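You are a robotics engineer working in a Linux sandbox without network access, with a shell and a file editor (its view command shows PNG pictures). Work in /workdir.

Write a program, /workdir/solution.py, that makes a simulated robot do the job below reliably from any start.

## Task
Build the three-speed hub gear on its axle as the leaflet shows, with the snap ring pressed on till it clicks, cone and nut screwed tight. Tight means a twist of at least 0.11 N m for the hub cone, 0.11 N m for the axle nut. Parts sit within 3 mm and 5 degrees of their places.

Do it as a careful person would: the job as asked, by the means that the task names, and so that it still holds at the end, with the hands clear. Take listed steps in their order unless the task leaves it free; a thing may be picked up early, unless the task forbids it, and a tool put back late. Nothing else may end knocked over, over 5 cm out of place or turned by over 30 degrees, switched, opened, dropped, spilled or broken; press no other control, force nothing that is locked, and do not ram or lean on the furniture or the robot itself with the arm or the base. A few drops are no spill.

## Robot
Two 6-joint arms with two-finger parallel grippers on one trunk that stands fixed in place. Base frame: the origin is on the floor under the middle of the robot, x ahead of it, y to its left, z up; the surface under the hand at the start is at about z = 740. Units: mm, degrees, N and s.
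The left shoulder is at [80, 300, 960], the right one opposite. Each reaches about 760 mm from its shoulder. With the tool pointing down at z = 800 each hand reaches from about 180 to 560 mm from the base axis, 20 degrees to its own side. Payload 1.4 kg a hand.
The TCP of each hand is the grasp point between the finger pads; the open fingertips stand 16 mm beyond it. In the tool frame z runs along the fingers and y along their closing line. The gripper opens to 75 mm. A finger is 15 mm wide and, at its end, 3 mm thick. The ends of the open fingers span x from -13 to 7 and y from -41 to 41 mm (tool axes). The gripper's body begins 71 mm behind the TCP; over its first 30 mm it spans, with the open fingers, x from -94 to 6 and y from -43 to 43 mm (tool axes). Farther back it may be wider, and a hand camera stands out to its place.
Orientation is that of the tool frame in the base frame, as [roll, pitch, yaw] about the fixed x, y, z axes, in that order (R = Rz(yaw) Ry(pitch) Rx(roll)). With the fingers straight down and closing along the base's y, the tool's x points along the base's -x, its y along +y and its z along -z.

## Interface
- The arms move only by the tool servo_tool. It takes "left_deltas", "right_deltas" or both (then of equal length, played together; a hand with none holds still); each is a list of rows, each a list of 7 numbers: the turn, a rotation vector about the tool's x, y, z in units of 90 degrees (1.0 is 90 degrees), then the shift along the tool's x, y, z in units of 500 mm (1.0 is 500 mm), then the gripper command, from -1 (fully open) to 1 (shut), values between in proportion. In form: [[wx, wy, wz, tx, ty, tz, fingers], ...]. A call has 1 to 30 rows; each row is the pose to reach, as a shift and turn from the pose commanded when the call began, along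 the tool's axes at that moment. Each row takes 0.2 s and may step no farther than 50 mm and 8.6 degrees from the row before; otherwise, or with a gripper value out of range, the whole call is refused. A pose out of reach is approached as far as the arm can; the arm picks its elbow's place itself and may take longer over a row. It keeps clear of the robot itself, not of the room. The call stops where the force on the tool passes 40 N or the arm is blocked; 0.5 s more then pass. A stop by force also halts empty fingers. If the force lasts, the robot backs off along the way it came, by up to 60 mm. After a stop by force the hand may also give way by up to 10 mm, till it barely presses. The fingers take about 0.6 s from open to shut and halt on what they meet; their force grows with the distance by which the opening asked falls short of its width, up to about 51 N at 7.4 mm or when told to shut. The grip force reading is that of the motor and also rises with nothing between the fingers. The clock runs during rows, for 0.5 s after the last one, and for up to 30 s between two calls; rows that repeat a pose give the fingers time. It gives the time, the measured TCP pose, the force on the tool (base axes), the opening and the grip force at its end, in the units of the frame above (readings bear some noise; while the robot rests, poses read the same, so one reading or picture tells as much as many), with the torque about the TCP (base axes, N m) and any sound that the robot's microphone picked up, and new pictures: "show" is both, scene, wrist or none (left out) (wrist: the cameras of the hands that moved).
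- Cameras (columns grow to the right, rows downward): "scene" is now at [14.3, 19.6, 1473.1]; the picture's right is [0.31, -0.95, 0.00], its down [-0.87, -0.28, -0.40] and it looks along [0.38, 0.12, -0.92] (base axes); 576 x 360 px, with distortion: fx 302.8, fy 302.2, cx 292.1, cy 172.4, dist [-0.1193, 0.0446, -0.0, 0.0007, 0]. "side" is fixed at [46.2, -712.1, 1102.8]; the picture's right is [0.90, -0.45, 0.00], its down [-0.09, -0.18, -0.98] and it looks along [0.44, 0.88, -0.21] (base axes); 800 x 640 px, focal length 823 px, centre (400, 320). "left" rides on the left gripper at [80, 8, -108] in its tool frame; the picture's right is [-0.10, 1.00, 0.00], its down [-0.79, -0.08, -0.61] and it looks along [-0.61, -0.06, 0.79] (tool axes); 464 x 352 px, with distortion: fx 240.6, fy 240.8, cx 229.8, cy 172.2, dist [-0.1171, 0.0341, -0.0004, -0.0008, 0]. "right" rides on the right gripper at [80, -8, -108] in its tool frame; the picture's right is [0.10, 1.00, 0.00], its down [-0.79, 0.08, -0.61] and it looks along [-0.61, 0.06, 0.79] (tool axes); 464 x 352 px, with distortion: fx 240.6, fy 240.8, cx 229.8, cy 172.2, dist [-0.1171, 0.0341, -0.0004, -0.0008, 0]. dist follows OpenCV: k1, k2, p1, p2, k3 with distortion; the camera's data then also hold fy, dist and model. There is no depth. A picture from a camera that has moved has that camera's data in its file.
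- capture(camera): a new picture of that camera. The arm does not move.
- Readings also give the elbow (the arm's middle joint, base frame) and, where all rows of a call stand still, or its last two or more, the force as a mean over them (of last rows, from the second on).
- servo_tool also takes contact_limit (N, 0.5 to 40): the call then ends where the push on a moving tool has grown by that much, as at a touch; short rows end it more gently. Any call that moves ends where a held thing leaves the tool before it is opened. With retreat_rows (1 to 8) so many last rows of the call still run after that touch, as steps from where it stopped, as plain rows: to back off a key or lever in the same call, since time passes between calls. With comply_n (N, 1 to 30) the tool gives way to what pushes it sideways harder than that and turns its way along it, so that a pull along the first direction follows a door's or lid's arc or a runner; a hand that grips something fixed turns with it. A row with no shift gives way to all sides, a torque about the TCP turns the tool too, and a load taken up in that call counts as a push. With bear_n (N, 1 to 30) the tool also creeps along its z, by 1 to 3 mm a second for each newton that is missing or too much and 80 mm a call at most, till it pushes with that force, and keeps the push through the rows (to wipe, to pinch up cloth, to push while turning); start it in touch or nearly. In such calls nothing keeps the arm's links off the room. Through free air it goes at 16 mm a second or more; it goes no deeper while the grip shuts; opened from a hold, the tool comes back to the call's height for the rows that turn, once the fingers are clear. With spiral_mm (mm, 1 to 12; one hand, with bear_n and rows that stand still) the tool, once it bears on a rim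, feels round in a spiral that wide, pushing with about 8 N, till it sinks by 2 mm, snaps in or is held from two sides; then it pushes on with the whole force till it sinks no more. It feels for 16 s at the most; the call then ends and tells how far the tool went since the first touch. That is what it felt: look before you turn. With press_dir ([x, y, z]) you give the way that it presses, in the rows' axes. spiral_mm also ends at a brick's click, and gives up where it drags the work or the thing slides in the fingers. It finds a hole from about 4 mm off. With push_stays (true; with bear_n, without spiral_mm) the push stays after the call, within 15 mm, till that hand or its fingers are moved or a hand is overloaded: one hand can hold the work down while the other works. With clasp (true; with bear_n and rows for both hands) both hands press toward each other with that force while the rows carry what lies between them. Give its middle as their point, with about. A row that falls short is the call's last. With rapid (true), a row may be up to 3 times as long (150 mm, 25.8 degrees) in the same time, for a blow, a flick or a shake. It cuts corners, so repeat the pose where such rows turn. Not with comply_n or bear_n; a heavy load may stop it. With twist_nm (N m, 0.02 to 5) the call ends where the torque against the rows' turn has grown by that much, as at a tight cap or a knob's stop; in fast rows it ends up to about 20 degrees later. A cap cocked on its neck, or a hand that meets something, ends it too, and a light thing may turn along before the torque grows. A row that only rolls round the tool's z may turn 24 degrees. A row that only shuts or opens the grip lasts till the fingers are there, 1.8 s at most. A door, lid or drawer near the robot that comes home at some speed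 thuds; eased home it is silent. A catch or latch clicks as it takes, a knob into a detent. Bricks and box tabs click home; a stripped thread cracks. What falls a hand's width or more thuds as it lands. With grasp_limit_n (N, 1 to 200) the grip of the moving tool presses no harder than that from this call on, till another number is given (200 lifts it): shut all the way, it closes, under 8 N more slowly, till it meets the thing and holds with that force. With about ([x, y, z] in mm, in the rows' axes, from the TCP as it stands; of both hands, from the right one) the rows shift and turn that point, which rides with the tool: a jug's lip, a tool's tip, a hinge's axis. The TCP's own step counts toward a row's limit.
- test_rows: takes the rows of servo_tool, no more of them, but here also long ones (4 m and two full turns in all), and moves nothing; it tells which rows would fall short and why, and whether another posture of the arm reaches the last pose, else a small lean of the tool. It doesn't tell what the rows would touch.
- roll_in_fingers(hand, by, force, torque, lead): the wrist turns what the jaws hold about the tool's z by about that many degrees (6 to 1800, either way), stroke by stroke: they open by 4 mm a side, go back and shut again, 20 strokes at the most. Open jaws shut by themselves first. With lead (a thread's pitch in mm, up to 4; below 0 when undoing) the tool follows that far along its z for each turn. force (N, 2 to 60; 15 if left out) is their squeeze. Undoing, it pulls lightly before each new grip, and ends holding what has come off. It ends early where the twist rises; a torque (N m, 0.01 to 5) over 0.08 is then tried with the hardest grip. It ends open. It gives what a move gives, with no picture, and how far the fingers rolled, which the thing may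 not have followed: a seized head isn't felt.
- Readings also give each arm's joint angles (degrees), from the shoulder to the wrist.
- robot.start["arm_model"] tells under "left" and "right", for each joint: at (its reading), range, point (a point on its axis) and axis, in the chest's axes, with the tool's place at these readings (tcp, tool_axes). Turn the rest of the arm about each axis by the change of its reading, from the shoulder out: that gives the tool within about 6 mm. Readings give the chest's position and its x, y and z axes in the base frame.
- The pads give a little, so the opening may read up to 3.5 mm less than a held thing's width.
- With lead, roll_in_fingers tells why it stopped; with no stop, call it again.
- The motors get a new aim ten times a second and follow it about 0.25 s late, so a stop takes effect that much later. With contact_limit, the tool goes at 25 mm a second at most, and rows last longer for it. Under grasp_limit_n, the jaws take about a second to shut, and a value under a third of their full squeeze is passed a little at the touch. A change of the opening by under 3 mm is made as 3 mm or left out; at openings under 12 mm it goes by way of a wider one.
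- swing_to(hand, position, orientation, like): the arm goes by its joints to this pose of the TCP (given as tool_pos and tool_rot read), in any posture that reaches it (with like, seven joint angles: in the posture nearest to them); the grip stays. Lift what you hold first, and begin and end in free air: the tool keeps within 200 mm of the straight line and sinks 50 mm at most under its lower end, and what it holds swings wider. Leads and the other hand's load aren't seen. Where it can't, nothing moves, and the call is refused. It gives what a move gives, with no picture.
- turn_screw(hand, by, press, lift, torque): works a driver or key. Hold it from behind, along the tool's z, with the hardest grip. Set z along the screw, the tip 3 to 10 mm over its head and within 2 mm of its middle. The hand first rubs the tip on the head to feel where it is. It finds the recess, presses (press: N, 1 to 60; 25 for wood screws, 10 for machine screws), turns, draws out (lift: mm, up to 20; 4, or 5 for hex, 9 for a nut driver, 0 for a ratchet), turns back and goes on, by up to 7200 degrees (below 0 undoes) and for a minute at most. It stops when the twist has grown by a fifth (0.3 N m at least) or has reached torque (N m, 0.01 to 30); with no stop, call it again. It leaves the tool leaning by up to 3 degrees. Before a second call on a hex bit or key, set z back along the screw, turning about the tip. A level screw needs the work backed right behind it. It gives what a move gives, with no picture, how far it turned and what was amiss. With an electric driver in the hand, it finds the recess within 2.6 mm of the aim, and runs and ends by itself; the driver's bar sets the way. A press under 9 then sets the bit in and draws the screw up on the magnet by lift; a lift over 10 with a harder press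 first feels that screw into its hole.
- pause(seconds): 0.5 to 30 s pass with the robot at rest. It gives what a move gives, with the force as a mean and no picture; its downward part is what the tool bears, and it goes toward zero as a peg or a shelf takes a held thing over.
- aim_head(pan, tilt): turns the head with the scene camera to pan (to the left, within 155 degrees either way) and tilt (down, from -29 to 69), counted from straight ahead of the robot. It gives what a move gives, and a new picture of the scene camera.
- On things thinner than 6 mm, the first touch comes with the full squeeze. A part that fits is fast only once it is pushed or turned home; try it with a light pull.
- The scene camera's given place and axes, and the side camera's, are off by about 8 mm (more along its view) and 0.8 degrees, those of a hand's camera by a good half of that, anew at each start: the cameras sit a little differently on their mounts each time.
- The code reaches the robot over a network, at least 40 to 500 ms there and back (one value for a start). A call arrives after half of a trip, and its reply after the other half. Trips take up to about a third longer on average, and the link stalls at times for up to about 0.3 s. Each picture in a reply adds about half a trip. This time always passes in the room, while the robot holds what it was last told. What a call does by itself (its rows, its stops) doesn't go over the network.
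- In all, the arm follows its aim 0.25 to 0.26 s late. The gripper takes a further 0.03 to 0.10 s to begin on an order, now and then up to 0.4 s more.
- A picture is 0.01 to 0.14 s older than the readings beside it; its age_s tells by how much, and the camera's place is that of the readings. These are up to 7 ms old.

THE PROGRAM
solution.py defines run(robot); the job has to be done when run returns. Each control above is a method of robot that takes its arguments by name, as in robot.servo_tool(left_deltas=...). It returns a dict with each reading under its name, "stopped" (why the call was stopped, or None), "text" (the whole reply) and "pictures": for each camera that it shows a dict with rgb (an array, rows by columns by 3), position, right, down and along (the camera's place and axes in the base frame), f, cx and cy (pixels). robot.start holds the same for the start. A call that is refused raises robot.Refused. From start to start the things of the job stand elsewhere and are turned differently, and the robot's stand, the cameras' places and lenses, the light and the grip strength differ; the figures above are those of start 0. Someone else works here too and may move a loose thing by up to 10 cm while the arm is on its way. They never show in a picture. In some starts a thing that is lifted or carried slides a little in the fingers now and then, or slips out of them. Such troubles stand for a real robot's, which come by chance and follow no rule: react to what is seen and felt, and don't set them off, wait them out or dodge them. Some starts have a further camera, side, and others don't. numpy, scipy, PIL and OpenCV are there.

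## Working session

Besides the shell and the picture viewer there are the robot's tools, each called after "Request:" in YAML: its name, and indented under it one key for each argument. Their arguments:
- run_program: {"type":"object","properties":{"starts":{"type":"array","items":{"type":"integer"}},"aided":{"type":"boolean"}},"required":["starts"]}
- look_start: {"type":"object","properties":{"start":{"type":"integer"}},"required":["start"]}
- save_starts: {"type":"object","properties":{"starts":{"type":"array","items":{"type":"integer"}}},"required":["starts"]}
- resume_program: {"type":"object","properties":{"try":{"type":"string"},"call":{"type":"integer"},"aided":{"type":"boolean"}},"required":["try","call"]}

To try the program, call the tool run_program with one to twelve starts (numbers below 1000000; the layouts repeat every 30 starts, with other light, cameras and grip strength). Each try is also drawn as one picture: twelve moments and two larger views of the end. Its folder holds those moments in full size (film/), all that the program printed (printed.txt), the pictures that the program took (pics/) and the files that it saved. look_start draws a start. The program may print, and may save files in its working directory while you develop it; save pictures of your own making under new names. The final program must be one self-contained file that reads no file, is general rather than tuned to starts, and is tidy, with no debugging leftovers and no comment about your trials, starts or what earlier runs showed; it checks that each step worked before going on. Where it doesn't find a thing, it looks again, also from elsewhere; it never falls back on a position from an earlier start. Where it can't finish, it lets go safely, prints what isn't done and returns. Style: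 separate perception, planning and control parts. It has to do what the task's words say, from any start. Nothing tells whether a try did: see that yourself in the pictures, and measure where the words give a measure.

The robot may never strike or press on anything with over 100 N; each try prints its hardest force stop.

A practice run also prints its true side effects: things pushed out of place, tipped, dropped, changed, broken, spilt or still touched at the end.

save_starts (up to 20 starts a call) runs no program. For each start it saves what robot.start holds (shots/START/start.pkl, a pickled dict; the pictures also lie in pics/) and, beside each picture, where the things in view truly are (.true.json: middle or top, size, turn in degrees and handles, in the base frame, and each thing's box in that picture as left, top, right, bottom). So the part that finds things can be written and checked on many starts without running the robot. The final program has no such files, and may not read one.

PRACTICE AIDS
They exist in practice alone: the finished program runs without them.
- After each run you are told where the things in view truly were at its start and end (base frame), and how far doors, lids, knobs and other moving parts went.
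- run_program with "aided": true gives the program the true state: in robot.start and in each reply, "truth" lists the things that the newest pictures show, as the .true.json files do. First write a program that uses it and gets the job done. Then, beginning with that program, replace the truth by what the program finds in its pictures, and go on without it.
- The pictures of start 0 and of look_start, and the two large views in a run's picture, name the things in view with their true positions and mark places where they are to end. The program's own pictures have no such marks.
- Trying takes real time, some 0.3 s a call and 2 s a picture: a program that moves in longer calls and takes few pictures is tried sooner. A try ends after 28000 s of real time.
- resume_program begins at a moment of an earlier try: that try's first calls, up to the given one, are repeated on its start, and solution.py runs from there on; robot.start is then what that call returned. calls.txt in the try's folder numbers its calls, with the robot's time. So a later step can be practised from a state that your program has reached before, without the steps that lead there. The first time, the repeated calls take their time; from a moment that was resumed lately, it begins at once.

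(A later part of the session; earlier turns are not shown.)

```bash
cd /workdir; ls; df -h . | tail -1; wc -l src/*
```

```text
build.py
dev
pics
runs
shots
show0.py
show1.py
solution.py
src
start0
/dev/vda        252G   43G   39G  53% /
    14 src/00_head.py
   122 src/10_geometry.py
    83 src/20_kinematics.py
   125 src/30_shapes.py
    57 src/32_models.py
   113 src/34_parts.py
    58 src/36_leaflet.py
   290 src/40_vision.py
    46 src/42_colour.py
   129 src/45_calibration.py
   132 src/47_finding.py
   389 src/48_survey.py
   226 src/49_gauging.py
   417 src/50_planning.py
   200 src/60_arm.py
   533 src/70_handling.py
   102 src/80_job.py
  3036 total
```

```bash
cd /workdir; cat src/50_planning*
```

```text
# ---------------------------------------------------------------------------
# Planning: grasps, clear ways and places to watch from
# ---------------------------------------------------------------------------

Grip = collections.namedtuple("Grip", "width tip pitch force")
Grip.__doc__ = "Width between the pads, height of the fingertips on the part, the pitch that suits best, and the squeeze."
GRIPS = {CAGE: Grip(47.2, 10, 47, 45), PIN: Grip(5, 19, 44, 35), PINION: Grip(14.8, 1.5, 36, 45),
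         PLATE: Grip(44, 0, 36, 45), CLUTCH: Grip(15, 8, 28, 45), GEAR_RING: Grip(56, 24, 32, 50),
         SPRING: Grip(14, 8, 28, 45), PAWL: Grip(5, 7, 44, 40), BALL_RING: Grip(58, 8, 28, 50),
         DRIVER: Grip(35.2, 17, 28, 45), SPROCKET: Grip(58, -2, 20, 45), SNAP_RING: Grip(43.9, 1, 20, 45),
         RACE: Grip(23.6, 1.2, 24, 35), CONE: Grip(24.8, 4, 20, 45), NUT: Grip(17, 2.5, 20, 45)}
HOVER = 45.0
GAP_AT_AXLE, GRAZING = 0.5, -1.0
STEEP, TIPPING, TIPPED = (20, 10, 30, 0, 38, -10, 42, 45, 48, -20, -30), -34, 47


def grasp(part, azimuth, pitch):
    """The tool pose at which the fingertips pinch a part; one that lies is taken near its top if it is to be stood up."""
    kind, R = part.kind, leaning(UP, azimuth, pitch)[:3, :3]
    point = part.pose[:3, 3] + UP * max(GRIPS[kind].tip, 0.8 if part.pose[2, 3] < TABLE + 15 else -9)
    if part.toppled:
        toward_top = max(kind.height / 10, GRIPS[kind].tip - kind.height / 2) * (part.lying and pitch == TIPPING)
        point = part.middle + direction(azimuth) * toward_top - UP * min(GRIPS[kind].width / 2 + 0.3, 5)
    share, tips = np.clip(0.5 + pitch / 60, 0.1, 0.9), FINGERTIP @ R.T
    return frame(point - np.r_[(share * tips[0] + (1 - share) * tips[1])[:2], tips[:, 2].min()], R)


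def grasp_azimuths(part, pitch, anyhow=False):
    """The azimuths from which the fingers close squarely on a part; anyhow adds those at which it turns to suit them."""
    if part.lying:
        step = 180 if part.kind in REVERSIBLE else 360 if pitch == TIPPING else 90 if part.kind is PAWL else 180
        square = heading(part.pose[:3, 2]) + np.arange(0, 359.9, step)
        return np.add.outer(square, (0, -15, 15, -28, 28) if anyhow else 0).ravel()
    if part.toppled:
        return np.arange(0, 360, 12.0)
    if part.kind is PAWL:
        return yaw_of(part.pose) + np.add.outer((0, 180), (0, -15, 15, -28, 28, 93) if anyhow else (0, -15, 15)).ravel()
    teeth = 13 if part.pose[2, 3] < TABLE + 15 else 26
    step, phase = {NUT: (60, 0), SPROCKET: (360 / teeth, 7)}.get(part.kind, (12, -yaw_of(part.pose)))
    azimuths = yaw_of(part.pose) + phase + np.arange(0, 359.9, step)
    return azimuths[np.abs(np.sin(np.radians(azimuths - heading(part.pose[:3, 2])))) * tilt_of(part.pose) < 7]


def twist_in_grip(part, tool):
    """By how many degrees the closing fingers turn a part about the vertical."""
    if part.lying:
        return wrap(azimuth_of(tool) - heading(part.pose[:3, 2]), 90 if part.kind is PAWL else 180)
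    return wrap(azimuth_of(tool) - yaw_of(part.pose), 90) if part.kind is PAWL else 0.0


def hold_of(part, tool):
    """A part's pose in the tool frame once the fingers have shut on it."""
    turn = wrap(azimuth_of(tool) - heading(part.pose[:3, 2])) if part.lying and part.kind in REVERSIBLE else twist_in_grip(part, tool)
    hold = inv(tool) @ turned(part.pose, UP * turn, part.middle)
    return shifted(hold, (0, -apply(hold, UP * part.kind.height / 2)[1], 0))


def width_in(kind, hold):
    """The width of a held part between the pads."""
    return (12, 5, 14)[np.argmax(np.abs(hold[1, :3]))] if kind is PAWL else GRIPS[kind].width


@functools.lru_cache(maxsize=None)
def hand_planes(opening):
    """The bounding planes of the hand's bodies, those of all but the fingers with an allowance."""
    solids = [planes + (0, 0, 0, -3 * (corners[:, 2].min() < -100)) for planes, corners in hand_shape(opening).solids]
    return np.concatenate(solids), np.cumsum([0] + [len(planes) for planes in solids[:-1]])


class Room:
    """The free space round one hand."""

    def __init__(self, bodies, points=()):
        self.points = np.concatenate([apply(pose, shape.cloud) for shape, pose in bodies] + list(points))
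        self.tree = cKDTree(self.points)

    def clearance(self, tool, opening, load=None):
        """About how far (up to 30 mm) the hand, and the load that it holds, keep from everything."""
        planes, starts = hand_planes(round(opening))
        near = self.points[self.tree.query_ball_point(apply(tool, (0, 0, -95)), 165)]
        gap = min(30, apply(tool, np.concatenate(hand_shape(round(opening)).hulls[6:]))[:, 2].min() - TABLE - 3)
        if len(near):
            near = apply(inv(tool), near)
            near = near[(np.abs(near[:, 1]) < 92) & (near[:, 2] < 47)]
            gap = np.maximum.reduceat(near @ planes[:, :3].T + planes[:, 3], starts, axis=1).min(initial=gap)
        if load is not None:
            gap = min(gap, self.tree.query(apply(tool, load), distance_upper_bound=30)[0].min())
        return gap

    def wrist_clearance(self, arm, joints):
        """How far the motor that stands out from an arm's wrist keeps from everything."""
        return self.tree.query(apply(arm.chain.frames(joints + arm.body.errors[:6])[4], (-55, 0, 0)))[0] - 42

    def arm_clearance(self, arm, joints, opening, load=None):
        return min(self.clearance(arm.body.tool_at(joints), opening, load), self.wrist_clearance(arm, joints))


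def arm_cloud(arm, joints=None):
    """Points on the hand and the forearm, grown a little."""
    frames = arm.chain.frames((arm.posture.joints if joints is None else joints) + arm.body.errors[:6])
    links = [a + np.outer(np.linspace(0, 1, 8), b - a) for a, b in zip(frames[1:4, :3, 3], frames[2:5, :3, 3])]
    around = np.r_[np.eye(3), -np.eye(3)] * 45
    hand = hand_shape(round(arm.opening / 25) * 25).cloud
    outward = (hand - hand.mean(0)) / np.linalg.norm(hand - hand.mean(0), axis=1)[:, None]
    return np.r_[apply(frames[6], hand + 10 * outward), (np.concatenate(links)[:, None] + around).reshape(-1, 3)]


Way = collections.namedtuple("Way", "arm pick place opening anyhow beyond", defaults=(False, 0))
Way.__doc__ = "The tool poses that take a part and set it down; beyond is how far past its middle the fingers pinch it."


class Planner:
    """Chooses how to take a part and how to bring it to its place."""

    def __init__(self, bench, arms):
        self.bench, self.arms, self.tried = bench, arms, []
        self.own_body = Room([(PEDESTAL, np.eye(4))])

    def room(self, without=(), other=None, robot=PEDESTAL, bodies=(), points=()):
        """The free space without some parts, and with the other arm and further things."""
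        return Room([(robot, np.eye(4)), *self.bench.bodies(without), *bodies],
                    [self.bench.clutter, *points] + ([] if other is None else [arm_cloud(other)]))

    @staticmethod
    def reaches(arm, tool, margin=4):
        joints = arm.body.joints(tool)
        return arm.chain.margin(joints) > margin and joints[2] > 2.5 * margin + 5 and all(np.abs(joints - one).max() > 2.5 * margin for one in arm.barred)

    def highest(self, arm, tool, rise):
        """The tool pose raised by so much, or as far as the arm reaches."""
        heights = np.linspace(0, rise, math.ceil(rise / 5) + 1)[1:] if rise > 0 else []
        return raised(tool, max(itertools.takewhile(lambda height: self.reaches(arm, raised(tool, height), 2), heights), default=0))

    def leeway(self, arm, room, tool, opening, rise):
        """How far the hand keeps from everything as it comes straight down to the pose from so high above it."""
        reached = all(self.reaches(arm, raised(tool, height)) for height in (0, rise))
        least = room.wrist_clearance(arm, arm.body.joints(tool)) if reached else -30
        for height in 0, 8, 18, 30, rise:
            if least > -2:
                least = min(least, room.clearance(raised(tool, height), opening) - 0.04 * height)
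        return least

    @staticmethod
    def strain(arm, tool):
        """A cost for poses at which the arm is nearly stretched."""
        return 0.5 * max(0, 45 - arm.body.joints(tool)[2])

    @staticmethod
    def askew(arm, tool):
        """By how many degrees the hand points away from straight out."""
        return wrap(azimuth_of(tool) - heading(tool[:3, 3] - arm.chain.base))

    def picks(self, part, pitches, anyhow=False):
        """All grasps on a part that an arm reaches, each with its cost."""
        for arm, pitch in itertools.product(self.arms, pitches):
            for tool in (grasp(part, azimuth, pitch) for azimuth in grasp_azimuths(part, pitch, anyhow)):
                if abs(self.askew(arm, tool)) < (105 if anyhow else 75) and self.reaches(arm, tool):
                    yield (abs(pitch - pitches[0]) + 0.12 * abs(self.askew(arm, tool)) + abs(twist_in_grip(part, tool))
                           + 0.3 * self.strain(arm, tool) + 25 * self.drawbacks(part, tool)), arm, tool

    def drawbacks(self, part, tool):
        """Counts the like grasps that were tried in vain, a pawl that may spin when pinched by its edges, and the heights
        of the hand at which the stack hides the part or at which the robot's own body is near."""
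        count = sum(norm(untwist(inv(tool) @ one)) < 20 for one in self.tried)
        count += 2 * (part.kind is PAWL and abs(tool[:3, 1] @ part.pose[:3, 0]) > 0.7)
        if tool[0, 3] < 330:
            count += sum(max(0, 1 - self.own_body.clearance(raised(tool, height), 30) / 22) for height in (0, HOVER))
        if 15 < norm((part.middle - self.bench.axle)[:2]) < 100:
            for eye in apply(tool, CAMERA) + np.outer((0, HOVER), UP):
                count += any(one.kind.shape.hides(apply(inv(one.pose), part.middle[None]), apply(inv(one.pose), eye), 3)[0] for one in self.bench.built)
        return count

    def placings(self, arm, site, hold):
        """The tool poses that seat a held part, each with its cost, the handiest first."""
        found = []
        for yaw in np.arange(0, 359.9, site.step.period or 8):
            tool = site.held(yaw) @ inv(hold)
            askew, aside = abs(self.askew(arm, tool)), site.step.eccentric * abs(self.turn_toward(arm, site, azimuth_of(tool)))
            if askew < 46 and aside < 21:
                found.append((0.2 * askew + 0.3 * aside + self.strain(arm, raised(tool, 20)), tool))
        return sorted(found, key=lambda one: one[0])

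    def turn_toward(self, arm, site, azimuth=None):
        """The turn of the carrier that presents a site to a hand: on the near side of the axle, a pawl's on the watcher's side."""
        azimuth = heading(self.bench.axle - arm.chain.base) if azimuth is None else azimuth
        return wrap(azimuth + 180 + 90 * arm.sign * (site.step.kind is PAWL) - heading(site.seat()[:3, 3] - self.bench.axle))

    def seats(self, arm, room, step, tool, gap=GAP_AT_AXLE):
        """Whether the hand can bring the part of a step down to the tool pose."""
        rise = max(step.entries) - step.height + (35 if step.eccentric else 10)
        return self.leeway(arm, room, tool, loose_for(step.kind), rise) > gap

    def placing(self, arm, room, site, hold, gaps=(GAP_AT_AXLE, GRAZING)):
        tools = [tool for _, tool in self.placings(arm, site, hold)]
        return next((tool for gap in gaps for tool in tools if self.seats(arm, room, site.step, tool, gap)), None)

    def presented(self, arm, site):
        """The site as it will be once its carrier is turned to face the arm."""
        if not site.step.eccentric:
            return site
        return site._replace(carrier=Part(site.carrier.kind, turned(site.carrier.pose, UP * self.turn_toward(arm, site), self.bench.axle)))

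    def way(self, part, site, without=()):
        """The handiest grasp that takes the part from where it is to the site; a pin, which does not stand, even if it lies."""
        if part.toppled and part.kind is not PIN or self.bench.may_lean(part):
            return None
        root = site.movable[:1] * site.step.eccentric
        room, options = self.room([part, *without, *(self.bench.riders(root[0]) if root else ())]), []
        for cost, arm, pick in self.picks(part, [TIPPING] if part.lying else pitches_for(part.kind)):
            options += [(cost + more, arm, pick, place) for more, place in self.placings(arm, self.presented(arm, site), hold_of(part, pick))[:1]]
        for _, arm, pick, place in sorted(options, key=lambda option: option[0]):
            if self.leeway(arm, room, pick, wide_for(part.kind), HOVER) > 5 and self.seats(arm, room, site.step, place):
                return Way(arm, pick, place, wide_for(part.kind))
        return None

    def set_downs(self, arm, part, hold, pitch):
        """The tool poses of a pitch that put a held part on a bare spot, the handiest first, and its poses there."""
        room, axle, bare = self.room([part], robot=KEEP_OUT), self.bench.axle, self.bench.bare
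        gaps = room.tree.query(np.c_[bare, np.full(len(bare), TABLE + 8)])[0] - part.kind.radius
        reaches = np.array([np.linalg.norm(bare - one.chain.base[:2], axis=1) for one in self.arms])
        handy = 310 if tilt_of(leaning((0, 0, 0), 0, pitch) @ hold) > 45 else 420
        costs = np.abs(reaches.min(0) - handy) + 0.4 * np.linalg.norm(bare - axle[:2], axis=1) - 3 * np.minimum(gaps, 60)
        spots = bare[[i for i in np.argsort(costs) if gaps[i] > 28]]
        while len(spots):
            spot, spots = spots[0], spots[np.linalg.norm(spots - spots[0], axis=1) > 50]
            for askew in 0, -30, 30, -60, 60, -90, 90:
                tool = leaning((0, 0, 0), heading(spot - arm.chain.base[:2]) + askew, pitch)
                corners = apply(tool @ hold, np.concatenate(part.kind.shape.hulls))
                tool = shifted(tool, np.r_[spot - corners.mean(0)[:2], TABLE - corners[:, 2].min()])
                if self.leeway(arm, room, tool, wide_for(part.kind), HOVER) > 3:
                    yield tool, Part(part.kind, settled(part.kind, tool @ hold))

    def safe_picks(self, part, pitches, room, arms=None):
        """The grasps on a part that keep clear of everything else; those with little room to spare come last."""
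        tight, wide = [], wide_for(part.kind, part.toppled)
        variants = [(wide, 0), (wide - 6, 0)] + [(wide - 6, beyond) for beyond in (3, -3, 5.5, -5.5) if part.kind is PAWL]
        for cost, arm, square in sorted(self.picks(part, pitches, anyhow=True), key=lambda option: option[0]):
            for opening, beyond in variants * (arm in (arms or self.arms)):
                way = Way(arm, shifted(square, direction(azimuth_of(square)) * beyond), None, opening, True, beyond)
                leeway = self.leeway(arm, room, way.pick, opening, HOVER)
                if leeway > 5 and not beyond:
                    yield way
                    break
                if leeway > GRAZING and not self.bench.holds_up(apply(way.pick, np.concatenate(mirrored(FINGER_END, opening)))):
                    tight.append((min(leeway, 5) + opening / 4 - abs(beyond) / 4 - cost / 40, way))
                if leeway < -8:
                    break
        yield from (way for _, way in sorted(tight, key=lambda option: -option[0]))

    def detour(self, part, site=None):
        """A way to a bare spot, if possible one from which the part can go on to the site or be stood up."""
        def ready(moved):
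            if moved.toppled and (moved.kind is not PIN or site is None):
                return any(abs(twist_in_grip(moved, way.pick)) < 1 for way in self.safe_picks(moved, [TIPPING], room))
            if site is None:
                return any(itertools.islice(self.safe_picks(moved, STEEP[:1], self.later_room(part)), 1))
            return self.way(moved, site, [part])

        def cost(way):
            return abs(pitch_of(way.pick) - pitches[0]) / 20 - min(6, self.leeway(way.arm, room, way.pick, way.opening, HOVER))

        room, fallback = self.room([part]), None
        for pitches in ([TIPPING], STEEP)[not part.toppled or part.kind is PIN:]:
            ways, righting = {}, 0 if pitches is STEEP else min(tilt_of(part.pose), TIPPED - TIPPING)
            for way in (way for arm in self.arms for way in itertools.islice(self.safe_picks(part, pitches, room, [arm]), 12)):
                ways.setdefault((way.arm, round(pitch_of(way.pick))), way)
            for arm in sorted({arm for arm, _ in ways}, key=lambda arm: min(cost(way) for way in ways.values() if way.arm is arm)):
                spots = ((way, *spot) for way in ways.values() if way.arm is arm
                         for spot in itertools.islice(self.set_downs(arm, part, hold_of(part, way.pick), pitch_of(way.pick) + righting), 50))
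                for way, place, moved in itertools.islice(spots, 100):
                    if ready(moved):
                        return way._replace(place=place)
                    fallback = fallback or way._replace(place=place)
        if fallback is None:
            part.doubted = True
            raise Setback(f"there is no way to take the {part.kind.name}")
        return fallback

    def later_room(self, part):
        """The room round a part as it will be when its turn has come."""
        earlier = list(itertools.takewhile(lambda step: step.kind is not part.kind, LEAFLET))
        stack = [(step.kind.shape, upright((*self.bench.axle[:2], TABLE + step.height))) for step in earlier]
        gone = [one for one in self.bench.loose + self.bench.on_tray if any(step.kind is one.kind for step in earlier)]
        return self.room([part, *gone], bodies=stack)

    def endangered(self):
        """A loose part that can be taken now, but can hardly be seen or taken once the stack has grown."""
        def leeway(part, room):
            way = next(self.safe_picks(part, STEEP, room), None)
            return -9 if way is None else self.leeway(way.arm, room, way.pick, way.opening, HOVER)

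        for part in self.bench.loose:
            distance = norm((part.middle - self.bench.axle)[:2])
            if distance < 170 and (now := leeway(part, self.room([part]))) > -9:
                if distance < 55 or leeway(part, self.later_room(part)) < min(4, now - 2):
                    return part
        return None

    def by_nearness(self):
        return sorted(self.arms, key=lambda arm: norm((arm.chain.base - self.bench.axle)[:2]))

    def on_axle(self, part, azimuth, pitch):
        """The tool pose that holds a part squarely on the axle."""
        return grasp(Part(part.kind, upright((*self.bench.axle[:2], part.pose[2, 3]))), azimuth, pitch)

    def stroke(self, arms, part, widest, spans):
        """An arm, a pitch and the bearings between which it can turn a part on the axle, by the first of the spans that fits."""
        room = self.room([part])

        @functools.lru_cache(maxsize=None)
        def ends(arm, pitch):
            def free(azimuth):
                return self.leeway(arm, room, self.on_axle(part, azimuth, pitch), wide_for(part.kind), 30) > GAP_AT_AXLE

            ahead = heading(self.bench.axle - arm.chain.base)
            return [[np.nan, *itertools.takewhile(free, ahead + side * np.arange(0, widest + 1, 5))][-1] for side in (-1, 1)]

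        for span, arm, pitch in itertools.product(spans, arms, pitches_for(part.kind)):
            low, high = ends(arm, pitch)
            if high - low >= span - 1:
                return arm, pitch, low, high
        raise Setback(f"no hand can turn the {part.kind.name}")

    def vantages(self, arm, joints):
        """Swivels (in joint readings) to places beside a hovering hand from where its camera gains depth, the widest first."""
        room = self.room(other=arm.other)
        step = np.eye(6)[0] * np.degrees(10 / norm((arm.body.tool_at(joints)[:3, 3] - arm.chain.base)[:2]))

        def free(side):
            steps = (joints + side * k * step for k in range(1, 10))
            return side * len(list(itertools.takewhile(lambda q: room.arm_clearance(arm, q, 60) > 8, steps)))

        near = np.sign(arm.aim[0] - joints[0])
        return [count * step for count in sorted(np.outer((1, 0.4), (free(near), free(-near))).ravel(), key=abs, reverse=True) + [0]]

    def lifted(self, arm, joints):
        """Joint readings for a pose high above this one, drawn in as far as need be."""
        tool = arm.body.tool_at(joints)
        inward = -direction(heading(tool[:3, 3] - arm.chain.base))
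        for back, steeper in sorted(itertools.product(range(-120, 241, 30), range(-30, 31, 10)), key=lambda x: abs(x[0]) + 3 * abs(x[1])):
            high = shifted(turned(tool, np.cross(UP, inward) * steeper, tool[:3, 3]), inward * back + UP * max(0, TABLE + 225 - tool[2, 3]))
            if self.reaches(arm, high):
                return arm.body.joints(high)
        return joints

    def route(self, arm, goal):
        """Joint readings through which the arm swings to the goal clear of everything, if there are any."""
        room, start = self.room([arm.load], arm.other), arm.aim
        load = None if arm.load is None else apply(arm.hold, np.concatenate(arm.load.kind.shape.hulls))

        def gap(joints):
            return room.arm_clearance(arm, joints, arm.opening, load)

        def worst(stops):
            """The least gap on the way; near the ends, where the hand has to be close to things, gaps count for more."""
            least = 20
            for a, b in zip(stops, stops[1:]):
                for q in np.linspace(a, b, math.ceil(np.abs(b - a).max() / 1.5) + 2)[1:-1]:
                    due = min(20, *(free + 0.5 * np.abs(q - end).max() for end, free in ends))
                    least = min(least, gap(q) + 20 - due)
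                    if least < 10:
                        return least
            return least

        ends = [(start, gap(start) - 3), (goal, gap(goal) - 3)]
        up, over = self.lifted(arm, start), self.lifted(arm, goal)
        choices = [[], [up], [over], [up, over]]
        for posture in arm.rest, arm.outlook(0, 215, 975, 8):
            back = [np.r_[q[0], posture[1:]] for q in (start, goal)]
            choices += [[up, *back, over], [*back, over], [up, *back], back]
        best = 10, None
        for vias in choices:
            best = max(best, (worst([start, *vias, goal]), [*vias, goal]), key=lambda one: one[0])
            if best[0] >= 20:
                break
        return best[1]

    def close_ups(self, arm):
        """Tool poses like those of the work, from which a hand sees the fixture or the tray."""
        room, fixture, tray = self.room(), self.bench.axle + 120 * UP, apply(self.bench.tray, (-30, 20, 95))
        for target, short, pitch, askew in ((tray, 40, 24, 0), (tray, 40, 44, 0), (fixture, 80, 45, -35), (fixture, 80, 25, -35),
                                            (fixture, 80, 25, 0), (fixture, 80, 45, 0), (fixture, 80, 45, 35), (fixture, 80, 25, 35)):
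            azimuth = heading(target - arm.chain.base) + askew * -arm.sign
            tools = (leaning(target - direction(azimuth) * (short + back) + UP * rise, azimuth, pitch) for rise in (0, 30) for back in (0, 30, 60))
            yield from itertools.islice((tool for tool in tools if self.reaches(arm, tool, 8) and room.clearance(tool, arm.WIDE) > 25), 1)

    def lookout(self, arm, tools, points):
        """Joint readings from which the idle arm sees the points well while the other hand works at the tool poses."""
        busy = [arm_cloud(arm.other, arm.other.body.joints(tool)) for tool in tools]
        room, target, options = self.room(robot=KEEP_OUT, points=busy), np.mean(points, 0), []
        ahead, working = heading(target - arm.chain.base), azimuth_of(tools[-1])
        for distance, swing, aside, down in itertools.product((190, 210, 230, 255, 285, 330, 420), range(-60, 61, 15), (-30, 0, 30), (22, 32)):
            across = abs(math.sin(math.radians(ahead + swing - working)))
            tool = leaning(target, ahead + swing + aside, 52.3 - down + (8 if aside else 20))
            eye = target - distance * (direction(ahead + swing) * math.cos(math.radians(down)) - UP * math.sin(math.radians(down)))
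            options.append((min(across, 0.9) / (distance + 60) * (1 + abs(aside) / 200 + down / 400), shifted(tool, eye - (tool @ arm.body.mount)[:3, 3])))
        for _, tool in sorted(options, key=lambda option: -option[0]):
            if self.reaches(arm, tool) and room.clearance(tool, 0) > 20:
                eye = (tool @ arm.body.mount)[:3, 3]
                if not hand_shape(0, False).hides(apply(inv(tool), points), apply(inv(tool), eye), 3).any():
                    return arm.body.joints(tool)
        raise Setback("there is no place to watch from")


def pitches_for(kind):
    best = GRIPS[kind].pitch
    return [best + change for change in (0, 3, -3, 6, -6, 10, -10, 14, 18, 22) if best + change <= 52]


def loose_for(kind):
    """The opening that lets a part go."""
    return max(13, GRIPS[kind].width + 7)


def wide_for(kind, toppled=False):
    """The opening with which the fingers come down round a part."""
    return min(Arm.WIDE, GRIPS[kind].width + 22 if kind is PAWL else (2 * kind.radius if toppled else GRIPS[kind].width) + 16)
```

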